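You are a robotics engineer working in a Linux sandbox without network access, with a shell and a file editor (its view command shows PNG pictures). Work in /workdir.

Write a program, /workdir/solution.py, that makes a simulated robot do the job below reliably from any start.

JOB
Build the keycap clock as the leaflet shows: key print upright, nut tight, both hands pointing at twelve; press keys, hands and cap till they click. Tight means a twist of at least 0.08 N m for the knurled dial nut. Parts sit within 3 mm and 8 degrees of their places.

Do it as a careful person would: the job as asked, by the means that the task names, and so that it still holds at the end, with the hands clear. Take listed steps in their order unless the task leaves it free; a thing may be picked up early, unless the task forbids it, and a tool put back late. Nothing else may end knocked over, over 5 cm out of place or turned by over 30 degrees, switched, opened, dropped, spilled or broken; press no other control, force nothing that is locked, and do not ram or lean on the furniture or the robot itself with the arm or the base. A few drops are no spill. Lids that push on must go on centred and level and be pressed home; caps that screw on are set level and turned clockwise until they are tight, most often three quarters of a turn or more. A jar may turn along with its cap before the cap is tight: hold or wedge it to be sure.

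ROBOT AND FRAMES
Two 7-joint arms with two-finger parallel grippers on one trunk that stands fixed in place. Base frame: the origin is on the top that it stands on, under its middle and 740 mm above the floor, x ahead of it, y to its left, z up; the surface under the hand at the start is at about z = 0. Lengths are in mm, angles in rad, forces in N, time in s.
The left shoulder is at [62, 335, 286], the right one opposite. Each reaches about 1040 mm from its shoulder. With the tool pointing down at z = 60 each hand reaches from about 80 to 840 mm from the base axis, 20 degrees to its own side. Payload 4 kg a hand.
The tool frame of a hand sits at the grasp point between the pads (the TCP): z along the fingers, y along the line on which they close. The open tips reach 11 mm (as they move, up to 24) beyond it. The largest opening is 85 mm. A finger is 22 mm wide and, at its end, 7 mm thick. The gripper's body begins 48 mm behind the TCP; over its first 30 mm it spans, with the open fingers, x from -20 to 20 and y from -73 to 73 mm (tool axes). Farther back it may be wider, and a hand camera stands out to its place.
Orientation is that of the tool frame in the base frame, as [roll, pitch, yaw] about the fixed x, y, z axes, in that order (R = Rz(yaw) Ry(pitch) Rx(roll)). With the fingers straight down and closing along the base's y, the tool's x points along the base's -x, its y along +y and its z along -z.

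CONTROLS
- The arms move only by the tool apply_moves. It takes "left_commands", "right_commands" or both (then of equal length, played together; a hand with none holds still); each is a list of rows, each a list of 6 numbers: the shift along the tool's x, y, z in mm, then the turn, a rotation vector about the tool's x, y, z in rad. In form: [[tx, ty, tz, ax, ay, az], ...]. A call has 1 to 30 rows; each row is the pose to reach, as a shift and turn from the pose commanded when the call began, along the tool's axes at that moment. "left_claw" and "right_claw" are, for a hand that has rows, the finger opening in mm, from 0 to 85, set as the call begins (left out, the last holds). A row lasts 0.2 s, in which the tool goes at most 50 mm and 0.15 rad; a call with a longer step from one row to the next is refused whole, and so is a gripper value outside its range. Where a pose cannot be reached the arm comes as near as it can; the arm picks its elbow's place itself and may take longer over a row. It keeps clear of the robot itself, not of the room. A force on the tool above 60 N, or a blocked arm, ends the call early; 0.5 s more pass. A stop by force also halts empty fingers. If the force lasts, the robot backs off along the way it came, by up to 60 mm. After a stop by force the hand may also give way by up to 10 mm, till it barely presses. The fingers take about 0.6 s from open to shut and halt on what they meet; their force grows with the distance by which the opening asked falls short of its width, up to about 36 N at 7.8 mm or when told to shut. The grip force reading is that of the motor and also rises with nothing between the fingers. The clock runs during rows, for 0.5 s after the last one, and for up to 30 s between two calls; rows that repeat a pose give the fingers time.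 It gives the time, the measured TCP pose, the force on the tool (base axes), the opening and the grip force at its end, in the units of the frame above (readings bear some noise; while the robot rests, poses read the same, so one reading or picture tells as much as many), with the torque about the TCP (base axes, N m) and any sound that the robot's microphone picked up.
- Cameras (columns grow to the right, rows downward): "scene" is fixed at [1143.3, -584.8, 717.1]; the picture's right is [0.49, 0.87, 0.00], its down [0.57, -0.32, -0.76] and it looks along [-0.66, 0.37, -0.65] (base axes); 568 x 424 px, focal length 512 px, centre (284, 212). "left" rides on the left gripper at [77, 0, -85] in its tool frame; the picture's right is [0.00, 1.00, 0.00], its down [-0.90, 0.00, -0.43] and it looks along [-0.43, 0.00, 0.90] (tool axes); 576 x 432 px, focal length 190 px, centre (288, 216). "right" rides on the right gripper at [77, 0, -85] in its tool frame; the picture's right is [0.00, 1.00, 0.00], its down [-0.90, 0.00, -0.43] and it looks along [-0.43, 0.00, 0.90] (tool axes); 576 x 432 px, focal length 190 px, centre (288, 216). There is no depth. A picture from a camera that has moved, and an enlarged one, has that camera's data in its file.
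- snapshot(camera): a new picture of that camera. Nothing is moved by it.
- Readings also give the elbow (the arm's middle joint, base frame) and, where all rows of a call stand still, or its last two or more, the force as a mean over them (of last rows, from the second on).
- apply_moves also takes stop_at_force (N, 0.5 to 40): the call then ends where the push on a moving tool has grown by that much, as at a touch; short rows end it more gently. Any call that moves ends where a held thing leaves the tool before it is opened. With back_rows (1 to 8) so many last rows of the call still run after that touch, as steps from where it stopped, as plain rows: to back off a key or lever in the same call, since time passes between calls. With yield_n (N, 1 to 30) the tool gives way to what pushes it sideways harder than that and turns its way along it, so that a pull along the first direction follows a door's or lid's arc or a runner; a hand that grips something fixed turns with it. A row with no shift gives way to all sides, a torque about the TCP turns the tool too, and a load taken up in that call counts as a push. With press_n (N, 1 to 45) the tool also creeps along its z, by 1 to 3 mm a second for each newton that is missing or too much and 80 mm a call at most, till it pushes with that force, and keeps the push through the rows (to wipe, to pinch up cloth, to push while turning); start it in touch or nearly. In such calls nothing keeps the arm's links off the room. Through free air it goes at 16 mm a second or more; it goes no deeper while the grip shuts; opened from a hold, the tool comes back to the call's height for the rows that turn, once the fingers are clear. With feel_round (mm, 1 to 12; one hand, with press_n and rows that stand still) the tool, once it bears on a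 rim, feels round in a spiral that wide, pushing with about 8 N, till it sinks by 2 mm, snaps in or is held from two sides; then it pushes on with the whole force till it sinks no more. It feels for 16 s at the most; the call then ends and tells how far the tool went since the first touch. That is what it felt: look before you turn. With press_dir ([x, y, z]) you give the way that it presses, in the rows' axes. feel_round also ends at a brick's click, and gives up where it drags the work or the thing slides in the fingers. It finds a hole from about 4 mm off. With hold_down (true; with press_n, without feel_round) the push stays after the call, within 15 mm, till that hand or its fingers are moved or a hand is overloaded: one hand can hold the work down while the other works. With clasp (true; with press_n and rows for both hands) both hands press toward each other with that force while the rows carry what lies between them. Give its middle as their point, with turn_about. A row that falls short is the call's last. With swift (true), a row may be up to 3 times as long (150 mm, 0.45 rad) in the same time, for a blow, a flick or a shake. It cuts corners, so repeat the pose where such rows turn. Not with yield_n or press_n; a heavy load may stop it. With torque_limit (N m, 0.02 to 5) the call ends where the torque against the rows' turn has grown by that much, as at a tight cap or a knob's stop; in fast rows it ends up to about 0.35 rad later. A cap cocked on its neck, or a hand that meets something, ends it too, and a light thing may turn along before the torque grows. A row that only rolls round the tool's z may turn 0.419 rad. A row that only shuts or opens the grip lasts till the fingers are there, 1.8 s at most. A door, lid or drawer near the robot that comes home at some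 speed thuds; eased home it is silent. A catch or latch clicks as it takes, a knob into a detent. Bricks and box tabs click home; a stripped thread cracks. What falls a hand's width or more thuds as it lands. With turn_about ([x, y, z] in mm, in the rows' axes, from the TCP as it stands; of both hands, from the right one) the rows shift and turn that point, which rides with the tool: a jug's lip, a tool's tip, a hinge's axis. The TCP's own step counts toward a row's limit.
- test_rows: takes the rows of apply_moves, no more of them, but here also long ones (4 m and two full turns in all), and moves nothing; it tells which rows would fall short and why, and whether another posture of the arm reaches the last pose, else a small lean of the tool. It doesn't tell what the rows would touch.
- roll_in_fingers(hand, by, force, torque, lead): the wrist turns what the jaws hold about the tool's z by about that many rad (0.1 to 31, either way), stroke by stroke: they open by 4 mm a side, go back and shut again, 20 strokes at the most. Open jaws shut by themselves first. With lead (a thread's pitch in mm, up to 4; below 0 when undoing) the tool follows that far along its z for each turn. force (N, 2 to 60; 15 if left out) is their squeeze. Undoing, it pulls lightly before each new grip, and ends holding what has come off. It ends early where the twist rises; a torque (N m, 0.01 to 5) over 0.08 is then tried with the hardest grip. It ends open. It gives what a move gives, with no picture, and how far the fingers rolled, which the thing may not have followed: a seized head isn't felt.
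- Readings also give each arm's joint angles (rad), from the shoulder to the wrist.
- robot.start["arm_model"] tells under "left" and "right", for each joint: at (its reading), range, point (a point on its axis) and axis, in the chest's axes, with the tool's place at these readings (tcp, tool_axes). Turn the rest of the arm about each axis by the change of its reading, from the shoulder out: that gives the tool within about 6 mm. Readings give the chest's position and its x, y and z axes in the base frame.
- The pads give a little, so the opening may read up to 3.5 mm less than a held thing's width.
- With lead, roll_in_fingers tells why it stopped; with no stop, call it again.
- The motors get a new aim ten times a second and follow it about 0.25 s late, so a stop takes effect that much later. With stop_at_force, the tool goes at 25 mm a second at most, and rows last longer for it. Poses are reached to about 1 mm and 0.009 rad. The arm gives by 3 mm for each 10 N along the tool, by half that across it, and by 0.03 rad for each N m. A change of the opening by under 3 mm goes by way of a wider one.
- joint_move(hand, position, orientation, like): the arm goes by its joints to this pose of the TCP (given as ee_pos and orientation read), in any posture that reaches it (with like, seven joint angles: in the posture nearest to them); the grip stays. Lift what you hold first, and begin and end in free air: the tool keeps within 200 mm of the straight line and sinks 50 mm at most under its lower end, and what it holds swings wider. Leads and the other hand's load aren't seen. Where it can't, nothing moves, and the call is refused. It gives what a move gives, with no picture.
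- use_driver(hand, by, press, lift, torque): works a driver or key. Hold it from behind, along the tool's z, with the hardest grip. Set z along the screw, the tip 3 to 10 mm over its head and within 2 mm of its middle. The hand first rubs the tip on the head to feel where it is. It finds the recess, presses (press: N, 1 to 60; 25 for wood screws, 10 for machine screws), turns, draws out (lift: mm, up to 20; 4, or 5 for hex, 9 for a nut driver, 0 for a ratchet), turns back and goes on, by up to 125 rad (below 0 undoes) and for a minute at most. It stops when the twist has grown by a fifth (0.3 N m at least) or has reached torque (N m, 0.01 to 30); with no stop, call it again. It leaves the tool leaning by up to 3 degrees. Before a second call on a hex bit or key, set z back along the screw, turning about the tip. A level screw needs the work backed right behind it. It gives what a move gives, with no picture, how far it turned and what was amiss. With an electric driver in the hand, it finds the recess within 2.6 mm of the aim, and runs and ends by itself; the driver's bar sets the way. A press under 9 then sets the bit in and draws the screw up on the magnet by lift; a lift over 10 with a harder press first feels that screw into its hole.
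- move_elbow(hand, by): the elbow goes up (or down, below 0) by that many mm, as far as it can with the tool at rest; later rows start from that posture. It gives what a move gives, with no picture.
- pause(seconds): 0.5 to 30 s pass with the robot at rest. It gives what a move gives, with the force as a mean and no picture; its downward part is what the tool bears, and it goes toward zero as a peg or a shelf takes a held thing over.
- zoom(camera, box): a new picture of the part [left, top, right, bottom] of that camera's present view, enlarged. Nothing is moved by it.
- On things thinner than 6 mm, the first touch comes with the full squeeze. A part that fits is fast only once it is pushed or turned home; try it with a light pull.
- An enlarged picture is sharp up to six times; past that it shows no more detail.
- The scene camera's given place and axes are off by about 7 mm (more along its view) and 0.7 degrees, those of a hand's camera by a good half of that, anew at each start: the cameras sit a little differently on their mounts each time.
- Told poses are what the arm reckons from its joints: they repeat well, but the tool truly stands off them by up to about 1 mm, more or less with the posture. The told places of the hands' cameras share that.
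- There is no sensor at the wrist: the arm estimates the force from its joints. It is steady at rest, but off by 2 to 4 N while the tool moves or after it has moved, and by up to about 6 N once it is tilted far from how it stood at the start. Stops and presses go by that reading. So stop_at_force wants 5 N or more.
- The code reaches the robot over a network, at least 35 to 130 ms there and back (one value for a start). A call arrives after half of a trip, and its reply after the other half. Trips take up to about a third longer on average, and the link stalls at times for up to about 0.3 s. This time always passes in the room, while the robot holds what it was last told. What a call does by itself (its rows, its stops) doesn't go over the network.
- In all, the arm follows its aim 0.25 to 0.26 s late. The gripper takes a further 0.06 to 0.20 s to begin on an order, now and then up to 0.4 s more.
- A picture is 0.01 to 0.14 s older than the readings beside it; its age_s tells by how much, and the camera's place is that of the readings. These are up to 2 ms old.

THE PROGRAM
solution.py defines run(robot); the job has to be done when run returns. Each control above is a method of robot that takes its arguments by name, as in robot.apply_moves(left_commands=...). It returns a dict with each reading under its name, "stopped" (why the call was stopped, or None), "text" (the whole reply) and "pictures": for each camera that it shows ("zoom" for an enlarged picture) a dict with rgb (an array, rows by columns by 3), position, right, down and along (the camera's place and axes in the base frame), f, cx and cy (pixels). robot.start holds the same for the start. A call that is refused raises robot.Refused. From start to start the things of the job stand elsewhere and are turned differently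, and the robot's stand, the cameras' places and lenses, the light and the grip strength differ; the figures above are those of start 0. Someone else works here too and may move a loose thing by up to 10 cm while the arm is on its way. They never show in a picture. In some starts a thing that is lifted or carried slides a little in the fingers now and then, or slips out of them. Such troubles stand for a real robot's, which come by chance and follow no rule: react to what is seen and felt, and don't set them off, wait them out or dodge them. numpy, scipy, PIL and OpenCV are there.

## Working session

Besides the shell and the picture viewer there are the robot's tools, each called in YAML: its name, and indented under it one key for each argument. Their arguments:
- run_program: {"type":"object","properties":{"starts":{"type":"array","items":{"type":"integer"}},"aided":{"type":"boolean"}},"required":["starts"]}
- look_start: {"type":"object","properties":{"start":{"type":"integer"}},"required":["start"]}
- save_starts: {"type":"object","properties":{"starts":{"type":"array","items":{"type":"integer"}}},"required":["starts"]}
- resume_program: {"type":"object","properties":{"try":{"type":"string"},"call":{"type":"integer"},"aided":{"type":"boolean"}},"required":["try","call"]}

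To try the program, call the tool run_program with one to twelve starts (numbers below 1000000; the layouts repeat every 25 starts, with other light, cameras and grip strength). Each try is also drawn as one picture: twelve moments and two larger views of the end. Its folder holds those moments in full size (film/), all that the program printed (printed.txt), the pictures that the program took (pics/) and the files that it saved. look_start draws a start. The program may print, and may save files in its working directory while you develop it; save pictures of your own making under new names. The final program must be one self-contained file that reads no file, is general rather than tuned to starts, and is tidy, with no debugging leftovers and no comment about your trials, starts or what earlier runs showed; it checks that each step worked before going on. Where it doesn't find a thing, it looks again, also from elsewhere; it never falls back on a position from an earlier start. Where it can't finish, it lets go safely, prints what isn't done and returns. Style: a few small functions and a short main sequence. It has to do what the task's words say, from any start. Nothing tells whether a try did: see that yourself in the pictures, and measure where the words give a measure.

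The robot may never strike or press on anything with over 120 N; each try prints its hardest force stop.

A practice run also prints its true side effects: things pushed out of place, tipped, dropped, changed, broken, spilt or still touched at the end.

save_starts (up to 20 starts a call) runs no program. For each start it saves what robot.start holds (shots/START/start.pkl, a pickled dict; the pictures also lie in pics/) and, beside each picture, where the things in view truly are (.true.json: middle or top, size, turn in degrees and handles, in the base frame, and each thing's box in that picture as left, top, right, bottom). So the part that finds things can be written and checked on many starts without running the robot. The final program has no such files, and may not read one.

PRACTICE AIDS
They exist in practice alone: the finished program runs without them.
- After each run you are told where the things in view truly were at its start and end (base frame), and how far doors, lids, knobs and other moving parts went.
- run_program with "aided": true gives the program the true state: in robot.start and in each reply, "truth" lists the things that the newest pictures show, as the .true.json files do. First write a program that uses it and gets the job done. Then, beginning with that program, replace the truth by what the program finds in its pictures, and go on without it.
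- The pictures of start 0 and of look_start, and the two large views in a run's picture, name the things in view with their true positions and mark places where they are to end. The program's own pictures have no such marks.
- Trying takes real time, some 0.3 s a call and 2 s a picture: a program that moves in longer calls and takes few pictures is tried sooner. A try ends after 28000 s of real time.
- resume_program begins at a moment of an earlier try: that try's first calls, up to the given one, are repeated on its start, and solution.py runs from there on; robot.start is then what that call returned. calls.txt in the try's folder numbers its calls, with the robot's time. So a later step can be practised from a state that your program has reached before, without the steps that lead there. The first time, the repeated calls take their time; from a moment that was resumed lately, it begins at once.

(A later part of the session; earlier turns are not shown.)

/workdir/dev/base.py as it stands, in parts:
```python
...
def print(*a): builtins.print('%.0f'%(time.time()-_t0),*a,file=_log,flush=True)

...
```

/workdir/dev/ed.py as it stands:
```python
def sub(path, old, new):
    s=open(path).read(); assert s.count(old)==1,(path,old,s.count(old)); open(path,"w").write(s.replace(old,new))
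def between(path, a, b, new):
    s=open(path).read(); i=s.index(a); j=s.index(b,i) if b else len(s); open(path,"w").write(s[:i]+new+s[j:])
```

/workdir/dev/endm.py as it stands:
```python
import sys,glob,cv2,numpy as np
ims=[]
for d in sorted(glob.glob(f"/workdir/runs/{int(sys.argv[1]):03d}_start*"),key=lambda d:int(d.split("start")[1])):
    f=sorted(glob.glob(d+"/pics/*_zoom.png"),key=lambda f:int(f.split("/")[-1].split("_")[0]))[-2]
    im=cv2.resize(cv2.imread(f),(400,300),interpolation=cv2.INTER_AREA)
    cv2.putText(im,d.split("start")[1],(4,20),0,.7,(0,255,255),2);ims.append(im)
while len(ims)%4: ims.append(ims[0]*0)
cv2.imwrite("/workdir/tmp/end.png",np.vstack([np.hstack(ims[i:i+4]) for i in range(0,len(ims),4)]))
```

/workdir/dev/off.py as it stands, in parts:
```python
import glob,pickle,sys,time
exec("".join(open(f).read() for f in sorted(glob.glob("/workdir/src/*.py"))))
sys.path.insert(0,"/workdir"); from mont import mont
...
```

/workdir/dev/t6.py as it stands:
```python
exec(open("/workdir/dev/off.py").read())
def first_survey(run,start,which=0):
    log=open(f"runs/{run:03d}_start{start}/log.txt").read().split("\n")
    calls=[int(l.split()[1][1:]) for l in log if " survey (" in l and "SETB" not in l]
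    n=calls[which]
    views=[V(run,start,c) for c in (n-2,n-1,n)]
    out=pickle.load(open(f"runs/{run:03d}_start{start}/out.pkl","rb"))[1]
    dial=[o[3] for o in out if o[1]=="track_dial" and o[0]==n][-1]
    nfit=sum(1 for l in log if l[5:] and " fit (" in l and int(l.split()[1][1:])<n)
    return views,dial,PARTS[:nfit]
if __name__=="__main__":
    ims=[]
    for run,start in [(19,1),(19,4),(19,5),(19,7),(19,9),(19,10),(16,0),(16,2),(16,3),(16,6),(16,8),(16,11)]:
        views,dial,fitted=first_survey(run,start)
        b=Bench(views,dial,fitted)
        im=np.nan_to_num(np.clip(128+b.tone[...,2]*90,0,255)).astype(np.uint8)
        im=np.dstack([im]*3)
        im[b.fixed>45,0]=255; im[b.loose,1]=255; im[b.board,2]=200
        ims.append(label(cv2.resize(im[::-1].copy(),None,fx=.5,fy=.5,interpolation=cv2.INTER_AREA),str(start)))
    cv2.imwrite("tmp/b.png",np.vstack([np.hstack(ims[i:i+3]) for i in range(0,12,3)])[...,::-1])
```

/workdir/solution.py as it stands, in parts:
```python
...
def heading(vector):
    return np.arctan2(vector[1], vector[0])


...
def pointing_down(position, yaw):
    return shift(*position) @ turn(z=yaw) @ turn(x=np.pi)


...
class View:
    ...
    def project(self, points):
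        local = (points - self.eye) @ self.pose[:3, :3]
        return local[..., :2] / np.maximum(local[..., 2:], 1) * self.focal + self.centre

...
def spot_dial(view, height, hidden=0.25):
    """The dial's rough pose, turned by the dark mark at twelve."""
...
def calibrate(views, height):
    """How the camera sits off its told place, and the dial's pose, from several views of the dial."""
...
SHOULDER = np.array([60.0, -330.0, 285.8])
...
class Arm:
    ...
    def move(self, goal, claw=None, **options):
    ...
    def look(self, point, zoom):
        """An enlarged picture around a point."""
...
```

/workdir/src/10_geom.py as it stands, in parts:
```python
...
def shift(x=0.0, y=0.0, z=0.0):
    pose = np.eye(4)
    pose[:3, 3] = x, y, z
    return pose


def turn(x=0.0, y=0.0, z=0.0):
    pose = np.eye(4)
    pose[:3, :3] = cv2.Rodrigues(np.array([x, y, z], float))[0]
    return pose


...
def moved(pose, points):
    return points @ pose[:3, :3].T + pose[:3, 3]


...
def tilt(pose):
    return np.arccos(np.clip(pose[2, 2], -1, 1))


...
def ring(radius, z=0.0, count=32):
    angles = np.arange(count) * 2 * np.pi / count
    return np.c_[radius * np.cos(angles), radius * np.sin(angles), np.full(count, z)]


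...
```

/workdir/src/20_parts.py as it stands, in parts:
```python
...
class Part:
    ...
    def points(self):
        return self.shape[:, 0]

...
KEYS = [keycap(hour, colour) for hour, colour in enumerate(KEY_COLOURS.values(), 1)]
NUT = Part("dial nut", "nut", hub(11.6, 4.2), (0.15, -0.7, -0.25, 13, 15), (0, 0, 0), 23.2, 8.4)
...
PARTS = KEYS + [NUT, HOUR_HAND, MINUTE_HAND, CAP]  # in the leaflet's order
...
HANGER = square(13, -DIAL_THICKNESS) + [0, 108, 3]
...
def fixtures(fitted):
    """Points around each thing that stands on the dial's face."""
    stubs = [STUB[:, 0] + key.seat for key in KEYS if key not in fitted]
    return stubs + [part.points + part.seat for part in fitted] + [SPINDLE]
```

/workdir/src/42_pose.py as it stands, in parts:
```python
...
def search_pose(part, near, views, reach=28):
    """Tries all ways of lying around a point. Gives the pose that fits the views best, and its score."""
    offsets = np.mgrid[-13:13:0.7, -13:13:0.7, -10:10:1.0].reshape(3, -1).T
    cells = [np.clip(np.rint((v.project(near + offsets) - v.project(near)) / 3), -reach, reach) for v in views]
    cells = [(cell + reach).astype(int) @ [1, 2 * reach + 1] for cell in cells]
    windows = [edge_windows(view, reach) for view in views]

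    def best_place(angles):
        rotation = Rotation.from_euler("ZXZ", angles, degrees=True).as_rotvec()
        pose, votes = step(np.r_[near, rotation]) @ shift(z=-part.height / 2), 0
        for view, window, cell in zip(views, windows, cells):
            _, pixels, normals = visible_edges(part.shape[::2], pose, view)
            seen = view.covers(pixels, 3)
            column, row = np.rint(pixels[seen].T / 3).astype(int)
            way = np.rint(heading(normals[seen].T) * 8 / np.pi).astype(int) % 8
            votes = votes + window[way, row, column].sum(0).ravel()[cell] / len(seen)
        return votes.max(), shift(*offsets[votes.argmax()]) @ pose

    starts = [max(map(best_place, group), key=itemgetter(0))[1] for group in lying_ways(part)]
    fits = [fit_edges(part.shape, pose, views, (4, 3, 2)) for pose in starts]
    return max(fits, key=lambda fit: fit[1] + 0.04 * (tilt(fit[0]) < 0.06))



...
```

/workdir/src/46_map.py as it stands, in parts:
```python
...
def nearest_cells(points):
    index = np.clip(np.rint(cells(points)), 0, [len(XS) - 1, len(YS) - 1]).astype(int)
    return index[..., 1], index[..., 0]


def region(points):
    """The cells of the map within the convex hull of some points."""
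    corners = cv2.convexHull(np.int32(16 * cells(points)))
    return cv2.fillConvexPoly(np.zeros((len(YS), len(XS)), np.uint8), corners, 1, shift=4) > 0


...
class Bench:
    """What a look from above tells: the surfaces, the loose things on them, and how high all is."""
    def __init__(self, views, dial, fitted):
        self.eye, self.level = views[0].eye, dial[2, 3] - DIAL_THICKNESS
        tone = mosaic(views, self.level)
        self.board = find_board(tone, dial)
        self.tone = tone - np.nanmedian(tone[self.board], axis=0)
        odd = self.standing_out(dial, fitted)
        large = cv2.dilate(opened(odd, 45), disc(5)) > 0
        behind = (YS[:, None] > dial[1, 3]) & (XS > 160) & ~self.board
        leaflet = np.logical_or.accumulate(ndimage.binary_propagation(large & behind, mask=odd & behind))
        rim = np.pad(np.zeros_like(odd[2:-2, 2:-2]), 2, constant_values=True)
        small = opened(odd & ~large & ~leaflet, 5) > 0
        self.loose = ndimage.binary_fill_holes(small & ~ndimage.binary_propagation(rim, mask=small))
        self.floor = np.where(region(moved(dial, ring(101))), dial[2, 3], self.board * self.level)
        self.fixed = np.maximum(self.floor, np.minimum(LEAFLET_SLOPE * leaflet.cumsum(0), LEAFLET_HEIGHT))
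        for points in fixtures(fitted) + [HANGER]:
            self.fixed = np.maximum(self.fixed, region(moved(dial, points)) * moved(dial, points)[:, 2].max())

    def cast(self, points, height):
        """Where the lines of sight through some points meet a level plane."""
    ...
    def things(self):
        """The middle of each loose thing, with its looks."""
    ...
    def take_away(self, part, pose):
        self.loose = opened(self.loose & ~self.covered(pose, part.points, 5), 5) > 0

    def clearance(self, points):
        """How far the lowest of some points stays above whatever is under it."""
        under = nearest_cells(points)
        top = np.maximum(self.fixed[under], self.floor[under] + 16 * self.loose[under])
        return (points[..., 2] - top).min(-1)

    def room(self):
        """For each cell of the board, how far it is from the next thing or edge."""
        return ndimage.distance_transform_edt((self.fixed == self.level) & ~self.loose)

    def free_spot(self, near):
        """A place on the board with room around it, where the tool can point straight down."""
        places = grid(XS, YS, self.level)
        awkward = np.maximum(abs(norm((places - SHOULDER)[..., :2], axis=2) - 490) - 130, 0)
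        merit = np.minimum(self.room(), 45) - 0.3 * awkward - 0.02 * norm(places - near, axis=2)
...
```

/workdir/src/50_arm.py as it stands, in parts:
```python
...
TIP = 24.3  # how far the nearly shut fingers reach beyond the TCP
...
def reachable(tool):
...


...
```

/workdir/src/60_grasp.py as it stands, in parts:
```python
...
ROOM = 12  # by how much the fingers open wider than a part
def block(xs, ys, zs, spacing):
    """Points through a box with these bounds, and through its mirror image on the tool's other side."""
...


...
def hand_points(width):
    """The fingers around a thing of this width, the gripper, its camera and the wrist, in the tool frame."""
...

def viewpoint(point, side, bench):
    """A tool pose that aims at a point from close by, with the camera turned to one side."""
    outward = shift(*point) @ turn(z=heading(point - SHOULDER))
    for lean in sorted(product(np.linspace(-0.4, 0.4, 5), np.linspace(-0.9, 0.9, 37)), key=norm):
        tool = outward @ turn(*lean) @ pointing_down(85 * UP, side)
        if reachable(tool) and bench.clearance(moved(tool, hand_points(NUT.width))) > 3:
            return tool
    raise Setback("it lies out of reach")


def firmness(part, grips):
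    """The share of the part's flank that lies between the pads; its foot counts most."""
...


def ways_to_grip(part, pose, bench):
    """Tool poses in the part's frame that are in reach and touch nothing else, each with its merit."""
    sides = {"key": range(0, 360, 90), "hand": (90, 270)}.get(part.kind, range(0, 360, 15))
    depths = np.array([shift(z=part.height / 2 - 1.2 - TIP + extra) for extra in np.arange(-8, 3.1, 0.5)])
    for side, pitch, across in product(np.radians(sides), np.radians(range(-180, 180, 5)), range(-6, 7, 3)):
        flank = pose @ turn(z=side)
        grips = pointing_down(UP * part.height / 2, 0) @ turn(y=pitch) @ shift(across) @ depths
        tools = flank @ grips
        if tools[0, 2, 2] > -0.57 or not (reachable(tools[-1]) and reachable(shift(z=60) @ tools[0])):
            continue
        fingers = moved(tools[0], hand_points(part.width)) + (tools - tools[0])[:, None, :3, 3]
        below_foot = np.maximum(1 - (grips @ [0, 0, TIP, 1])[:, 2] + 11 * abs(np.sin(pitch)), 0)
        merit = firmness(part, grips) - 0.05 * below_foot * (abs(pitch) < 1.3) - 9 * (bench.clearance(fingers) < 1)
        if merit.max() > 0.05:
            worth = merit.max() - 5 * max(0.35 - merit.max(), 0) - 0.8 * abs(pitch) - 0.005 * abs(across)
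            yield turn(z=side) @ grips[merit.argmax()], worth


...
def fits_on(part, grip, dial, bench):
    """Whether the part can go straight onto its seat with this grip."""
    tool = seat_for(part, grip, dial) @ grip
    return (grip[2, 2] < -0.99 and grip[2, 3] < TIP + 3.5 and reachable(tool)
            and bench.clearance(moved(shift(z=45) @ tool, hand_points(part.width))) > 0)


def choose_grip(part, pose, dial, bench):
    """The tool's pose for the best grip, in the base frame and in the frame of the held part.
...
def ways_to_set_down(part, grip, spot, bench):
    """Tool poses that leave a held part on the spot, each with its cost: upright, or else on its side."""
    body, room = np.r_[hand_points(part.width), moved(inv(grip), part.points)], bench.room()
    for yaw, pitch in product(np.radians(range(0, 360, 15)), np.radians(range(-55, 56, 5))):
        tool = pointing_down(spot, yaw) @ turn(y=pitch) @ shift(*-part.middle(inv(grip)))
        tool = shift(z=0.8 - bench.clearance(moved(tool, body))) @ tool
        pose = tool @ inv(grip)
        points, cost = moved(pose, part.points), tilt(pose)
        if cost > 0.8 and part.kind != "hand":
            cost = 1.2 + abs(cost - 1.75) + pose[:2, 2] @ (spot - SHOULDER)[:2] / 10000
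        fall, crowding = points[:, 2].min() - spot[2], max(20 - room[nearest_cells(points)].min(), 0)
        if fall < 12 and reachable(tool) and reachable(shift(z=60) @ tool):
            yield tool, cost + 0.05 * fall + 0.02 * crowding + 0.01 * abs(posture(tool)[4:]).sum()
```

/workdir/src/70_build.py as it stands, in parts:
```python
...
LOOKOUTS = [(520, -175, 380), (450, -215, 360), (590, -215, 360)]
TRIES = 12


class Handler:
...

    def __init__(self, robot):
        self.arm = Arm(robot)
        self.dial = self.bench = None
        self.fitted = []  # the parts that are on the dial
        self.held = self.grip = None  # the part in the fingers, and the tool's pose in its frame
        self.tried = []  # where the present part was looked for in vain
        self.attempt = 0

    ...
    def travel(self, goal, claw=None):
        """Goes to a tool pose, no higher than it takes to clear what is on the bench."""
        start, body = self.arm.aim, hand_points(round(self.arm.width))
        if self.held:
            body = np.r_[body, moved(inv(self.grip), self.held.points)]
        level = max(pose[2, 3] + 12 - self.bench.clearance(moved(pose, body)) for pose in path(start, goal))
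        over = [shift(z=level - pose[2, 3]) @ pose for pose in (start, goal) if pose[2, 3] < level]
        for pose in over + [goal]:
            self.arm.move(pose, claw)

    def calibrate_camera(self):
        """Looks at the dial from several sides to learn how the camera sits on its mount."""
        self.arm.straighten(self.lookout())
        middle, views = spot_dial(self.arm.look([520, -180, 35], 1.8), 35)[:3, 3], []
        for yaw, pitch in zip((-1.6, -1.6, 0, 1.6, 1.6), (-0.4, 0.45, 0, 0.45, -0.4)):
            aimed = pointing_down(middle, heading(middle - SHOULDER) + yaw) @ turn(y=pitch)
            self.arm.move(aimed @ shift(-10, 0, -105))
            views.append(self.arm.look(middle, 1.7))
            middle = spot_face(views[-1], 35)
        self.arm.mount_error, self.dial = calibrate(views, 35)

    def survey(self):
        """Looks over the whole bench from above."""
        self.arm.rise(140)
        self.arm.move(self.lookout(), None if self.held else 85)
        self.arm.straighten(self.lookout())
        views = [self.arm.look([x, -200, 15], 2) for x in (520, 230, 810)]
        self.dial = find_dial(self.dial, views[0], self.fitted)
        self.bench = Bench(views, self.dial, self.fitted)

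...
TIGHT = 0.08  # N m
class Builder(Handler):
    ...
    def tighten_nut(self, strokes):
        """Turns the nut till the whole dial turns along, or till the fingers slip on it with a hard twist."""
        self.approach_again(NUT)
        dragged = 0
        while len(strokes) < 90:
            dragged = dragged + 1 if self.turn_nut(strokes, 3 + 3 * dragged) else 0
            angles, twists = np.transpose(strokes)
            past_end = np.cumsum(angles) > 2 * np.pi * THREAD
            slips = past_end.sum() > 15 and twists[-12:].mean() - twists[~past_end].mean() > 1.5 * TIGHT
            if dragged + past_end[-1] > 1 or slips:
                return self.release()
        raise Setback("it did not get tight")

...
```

```bash
cd /workdir && PYTHONPATH=dev python - <<'EOF'
from ed import *
sub("src/46_map.py","""        for points in fixtures(fitted) + [HANGER]:
            self.fixed = np.maximum(self.fixed, region(moved(dial, points)) * moved(dial, points)[:, 2].max())
""","""        for points in fixtures(fitted) + [HANGER]:
            self.fixed = np.maximum(self.fixed, region(moved(dial, points)) * moved(dial, points)[:, 2].max())
        self.padded = ndimage.maximum_filter(np.maximum(self.fixed, self.floor + 16 * self.loose), 31)
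""")
sub("src/46_map.py","""    def room(self):""",'''    def headroom(self, points):
        """How far the lowest of some points stays above whatever is near it."""
        return (points[:, 2] - self.padded[nearest_cells(points)]).min()

    def room(self):''')
between("src/60_grasp.py","@cache","def viewpoint",'''@cache
def fingers(width):
    """The space in which the fingers open and shut around a thing of this width, in the tool frame."""
    shut, wide = width / 2, (width + ROOM) / 2
    return np.r_[block((-11, 11), (shut, wide + 7), (TIP - 12, TIP), 3.7),
                 block((-11, 11), (shut, wide + 14), (TIP - 30, TIP - 16), 7.4),
                 block((-14, 14), (shut, wide + 28), (-35, TIP - 40), 9.5)]


HOUSING = np.r_[block((-20, 20), (7, 73), (-78, -48), 20),  # the gripper's body
                block((40, 100), (8, 25), (-110, -70), 20),  # its camera
                np.concatenate([ring(46, z, 12) for z in range(-320, -70, 30)])]  # the wrist


''')
sub("src/60_grasp.py","bench.clearance(moved(tool, hand_points(NUT.width))) > 3","bench.headroom(moved(tool, HOUSING)) > 0")
between("src/60_grasp.py","        fingers = moved(tools[0]","        if merit.max() > 0.05:",
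'''        swept = moved(tools[0], fingers(part.width)) + (tools - tools[0])[:, None, :3, 3]
        clear = np.minimum(bench.clearance(swept), bench.headroom(moved(tools[-1], HOUSING))) >= 1
        below_foot = np.maximum(1 - (grips @ [0, 0, TIP, 1])[:, 2] + 11 * abs(np.sin(pitch)), 0)
        merit = clear * (firmness(part, grips) - 0.05 * below_foot * (abs(pitch) < 1.3))
''')
sub("src/60_grasp.py","bench.clearance(moved(shift(z=45) @ tool, hand_points(part.width))) > 0","bench.headroom(moved(tool, HOUSING)) > 0")
sub("src/60_grasp.py","np.r_[hand_points(part.width), moved","np.r_[fingers(part.width), moved")
sub("src/60_grasp.py","""        if fall < 12 and reachable(tool) and reachable(shift(z=60) @ tool):
""","""        clear = fall < 12 and bench.headroom(moved(tool, HOUSING)) > 1
        if clear and reachable(tool) and reachable(shift(z=60) @ tool):
""")
sub("src/70_build.py","hand_points(round(self.arm.width))","np.r_[fingers(round(self.arm.width)), HOUSING]")
sub("src/70_build.py","self.bench.clearance(moved(pose, body))","self.bench.headroom(moved(pose, body))")
sub("src/70_build.py","""            slips = past_end.sum() > 15 and twists[-12:].mean() - twists[~past_end].mean() > 1.5 * TIGHT
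""","""            twist = twists[-12:].mean() - twists[~past_end].mean()
            slips = past_end.sum() > 15 and twist > TIGHT * (1 + 10 / past_end.sum())
""")
EOF
grep -n "hand_points" src/*.py; cat > dev/t8.py <<'EOF'
exec(open("/workdir/dev/t6.py").read().split('if __name__')[0])
# replay choose_grip / set-down decisions from the logs of run 020
import re
for start in (3,6,8,11,27,50):
    views,dial,fitted=first_survey(20,start)
    for l in open(f"runs/020_start{start}/log.txt"):
        pass
    b0=Bench(views,dial,fitted); th=list(b0.things())
    res=[]
    for part in PARTS:
        near=min(th,key=lambda o:np.log1p(((o[1]-part.looks)/[0.08,0.08,0.2,1.7,6])**2).sum())[0]
        vp=[np.degrees(np.pi-tilt(viewpoint(near,s,b0))).round() for s in(-1.5,1.5)]
        res.append(f"{part.name[-3:]}{vp[0]:.0f}/{vp[1]:.0f}")
    print(start," ".join(res))
    # tipped key at the front of the board
    for x in (200,370,750):
      for yaw in (0,90,180,270):
        import copy;b=copy.copy(b0)
        pose=shift(x,-365,7.7)@turn(z=np.radians(yaw))@turn(x=np.radians(100))@shift(z=-6.5)
        b.take_away(KEYS[0],pose);t=time.time()
        try:
            tool,grip=choose_grip(KEYS[0],pose,dial,b);spot=b.free_spot(tool[:3,3])
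            w=min(ways_to_set_down(KEYS[0],grip,spot,b),key=itemgetter(1))
            print("  ",x,yaw,"grip %.0f"%np.degrees(np.pi-tilt(grip)),spot[:2],"-> %.0f"%np.degrees(tilt(w[0]@inv(grip))),"%.1fs"%(time.time()-t),end=";")
        except Setback as e: print(x,yaw,e,end=";")
      print()
EOF
python dev/t8.py
```

```text
3  F10/0  F23/3  F39/9  F414/14  F50/0  F63/3  F73/3  F817/17  F90/0 F100/0 F110/0 F1211/11 nut0/0 and0/0 and0/0 cap14/14
   200 0 grip 60 [ 446. -102.] -> 10 0.3s;   200 90 grip 75 [ 446. -102.] -> 25 2.0s;   200 180 grip 140 [ 446. -102.] -> 100 0.3s;   200 270 grip 125 [ 446. -102.] -> 100 0.8s;
   370 0 grip 75 [ 446. -102.] -> 25 0.4s;   370 90 grip 90 [ 446. -102.] -> 40 2.6s;   370 180 grip 75 [ 446. -102.] -> 25 0.4s;   370 270 grip 125 [ 645. -282.] -> 100 2.7s;
   750 0 grip 95 [ 678. -281.] -> 40 0.4s;   750 90 grip 150 [ 678. -281.] -> 100 1.6s;   750 180 grip 85 [ 678. -281.] -> 30 0.4s;   750 270 grip 95 [ 678. -281.] -> 45 2.4s;
6  F10/0  F23/3  F36/6  F40/0  F50/0  F60/0  F70/0  F86/6  F90/0 F100/0 F110/0 F1214/14 nut0/0 and0/0 and0/0 cap20/20
   200 0 grip 60 [ 414. -264.] -> 5 0.3s;   200 90 grip 55 [ 414. -264.] -> 0 0.3s;   200 180 grip 140 [ 414. -264.] -> 100 0.3s;   200 270 grip 130 [ 414. -264.] -> 100 0.3s;
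   370 0 grip 75 [ 414. -264.] -> 20 0.4s;   370 90 grip 75 [ 414. -264.] -> 20 0.3s;   370 180 grip 75 [ 414. -264.] -> 20 0.4s;   370 270 grip 100 [ 414. -264.] -> 100 0.3s;
   750 0 grip 75 [ 677. -269.] -> 20 0.4s;   750 90 grip 95 [ 677. -269.] -> 40 0.3s;   750 180 grip 75 [ 677. -269.] -> 20 0.4s;   750 270 grip 75 [ 677. -269.] -> 25 0.3s;
8  F10/0  F23/3  F39/9  F411/11  F50/0  F60/0  F73/3  F814/14  F90/0 F100/0 F110/0 F1214/14 nut0/0 and0/0 and0/0 cap14/14
   200 0 grip 60 [ 418. -287.] -> 5 0.3s;   200 90 grip 75 [ 418. -287.] -> 20 0.3s;   200 180 grip 140 [ 418. -287.] -> 100 0.3s;   200 270 grip 125 [ 418. -287.] -> 100 0.3s;
   370 0 grip 75 [ 418. -287.] -> 20 0.4s;   370 90 grip 75 [ 418. -287.] -> 20 0.3s;   370 180 grip 75 [ 418. -287.] -> 20 0.4s;   370 270 grip 100 [ 418. -287.] -> 100 0.3s;
   750 0 grip 75 [ 678. -286.] -> 20 0.4s;   750 90 grip 95 [ 678. -286.] -> 40 0.3s;   750 180 grip 75 [ 678. -286.] -> 20 0.4s;   750 270 grip 75 [ 678. -286.] -> 25 0.3s;
11  F10/0  F23/3  F39/9  F43/3  F50/0  F60/0  F70/0  F814/14  F90/0 F100/0 F110/0 F1220/20 nut0/0 and0/0 and0/0 cap11/11
   200 0 grip 60 [ 414. -262.] -> 5 0.3s;   200 90 grip 75 [ 414. -262.] -> 20 1.9s;   200 180 grip 140 [ 414. -262.] -> 100 0.3s;   200 270 grip 125 [ 414. -262.] -> 100 2.1s;
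   370 0 grip 75 [ 437. -282.] -> 20 0.4s;   370 90 grip 75 [ 437. -282.] -> 20 0.3s;   370 180 grip 75 [ 437. -282.] -> 20 0.4s;   370 270 grip 100 [ 437. -282.] -> 100 0.3s;
   750 0 grip 75 [ 610. -285.] -> 20 0.4s;   750 90 grip 95 [ 610. -285.] -> 40 0.3s;   750 180 grip 75 [ 610. -285.] -> 20 0.4s;   750 270 grip 75 [ 610. -285.] -> 25 0.3s;
27  F10/0  F23/3  F30/0  F46/6  F50/0  F63/3  F70/0  F89/9  F90/0 F100/0 F110/0 F129/9 nut0/0 and0/0 and0/0 cap20/20
   200 0 grip 60 [ 418. -286.] -> 5 0.3s;   200 90 grip 75 [ 418. -286.] -> 20 0.3s;   200 180 grip 140 [ 418. -286.] -> 100 0.3s;   200 270 grip 125 [ 418. -286.] -> 100 0.3s;
   370 0 grip 75 [ 418. -286.] -> 20 0.4s;   370 90 grip 75 [ 418. -286.] -> 20 0.3s;   370 180 grip 75 [ 418. -286.] -> 20 0.4s;   370 270 grip 100 [ 418. -286.] -> 100 0.3s;
   750 0 grip 75 [ 622. -285.] -> 20 0.4s;   750 90 grip 95 [ 622. -285.] -> 40 0.3s;   750 180 grip 75 [ 622. -285.] -> 20 0.4s;   750 270 grip 75 [ 622. -285.] -> 25 0.3s;
50  F10/0  F20/0  F39/9  F414/14  F50/0  F63/3  F70/0  F811/11  F90/0 F100/0 F110/0 F1223/23 nut0/0 and0/0 and0/0 cap3/3
   200 0 grip 60 [ 422. -287.] -> 5 0.3s;   200 90 grip 75 [ 422. -287.] -> 20 0.3s;   200 180 grip 140 [ 422. -287.] -> 100 0.3s;   200 270 grip 125 [ 422. -287.] -> 100 0.3s;
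   370 0 grip 75 [ 422. -287.] -> 20 0.4s;   370 90 grip 75 [ 422. -287.] -> 20 0.3s;   370 180 grip 75 [ 422. -287.] -> 20 0.4s;   370 270 grip 100 [ 422. -287.] -> 100 0.3s;
   750 0 grip 75 [ 674. -245.] -> 20 0.4s;   750 90 grip 95 [ 674. -245.] -> 40 0.3s;   750 180 grip 75 [ 674. -245.] -> 20 0.4s;   750 270 grip 75 [ 674. -245.] -> 25 0.3s;
```

```bash
cd /workdir && PYTHONPATH=dev python - <<'EOF'
from ed import *
between("src/70_build.py","        middle, views = spot_dial(self.arm.look([520","    def survey(self):",
'''        view, views = self.arm.look(BENCH_THIRDS[0], 1.8), []
        for yaw, pitch in zip((-1.6, -1.6, 0, 1.6, 1.6), (-0.4, 0.45, 0, 0.45, -0.4)):
            middle = spot_dial(view, ROUGH_FACE_HEIGHT)[:3, 3]
            aimed = pointing_down(middle, heading(middle - SHOULDER) + yaw) @ turn(y=pitch)
            self.arm.move(aimed @ shift(-10, 0, -105))
            view = self.arm.look(middle, 1.7)
            views.append(view)
        self.arm.mount_error, self.dial = calibrate(views, ROUGH_FACE_HEIGHT)

''')
sub("src/70_build.py","TRIES = 12\n","BENCH_THIRDS = [(520, -200, 15), (230, -200, 15), (810, -200, 15)]\nROUGH_FACE_HEIGHT = 35\nTRIES = 12\n")
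sub("src/70_build.py","[self.arm.look([x, -200, 15], 2) for x in (520, 230, 810)]","[self.arm.look(third, 2) for third in BENCH_THIRDS]")
sub("src/42_pose.py","""    cells = [np.clip(np.rint((v.project(near + offsets) - v.project(near)) / 3), -reach, reach) for v in views]
    cells = [(cell + reach).astype(int) @ [1, 2 * reach + 1] for cell in cells]
""","""    shifts = [np.rint((view.project(near + offsets) - view.project(near)) / 3) for view in views]
    slots = (np.clip(shifts, -reach, reach) + reach).astype(int) @ [1, 2 * reach + 1]
""")
sub("src/42_pose.py","for view, window, cell in zip(views, windows, cells)","for view, window, slot in zip(views, windows, slots)")
sub("src/42_pose.py",".ravel()[cell]",".ravel()[slot]")
EOF
cat > build <<'EOF'
#!/usr/bin/env python3
import glob,sys,ast,re,collections
s="\n\n\n".join(open(f).read().strip("\n") for f in sorted(glob.glob("/workdir/src/*.py")))+"\n"
s=re.sub(r"\n{4,}","\n\n\n",s)
for i,l in enumerate(s.split("\n"),1):
    if len(l)>110: print("long",i,len(l),l.strip()[:50])
t=ast.parse(s);use=collections.Counter()
for n in ast.walk(t):
    if isinstance(n,ast.Name) and isinstance(n.ctx,ast.Load): use[n.id]+=1
    if isinstance(n,ast.Attribute) and isinstance(n.ctx,ast.Load): use[n.attr]+=1
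defs=set(dir(__builtins__))
for n in ast.walk(t):
    names=[n.name] if isinstance(n,(ast.FunctionDef,ast.ClassDef)) else [n.asname or n.name] if isinstance(n,ast.alias) else [n.id] if isinstance(n,ast.Name) and isinstance(n.ctx,ast.Store) else [n.attr] if isinstance(n,ast.Attribute) and isinstance(n.ctx,ast.Store) else [n.arg] if isinstance(n,ast.arg) else [n.name] if isinstance(n,ast.ExceptHandler) and n.name else []
    defs|=set(names)
    for k in names:
        if not use[k] and k not in("_","__init__","run"): print("unused",k)
print("undefined",{n.id for n in ast.walk(t) if isinstance(n,ast.Name)}-defs, len(s.split("\n")),"lines")
open("/workdir/solution.py","w").write(s+"".join(open(f).read() for f in sys.argv[1:]))
EOF
chmod +x build && ./build dev/harness.py
```

```text
undefined set() 1110 lines
```

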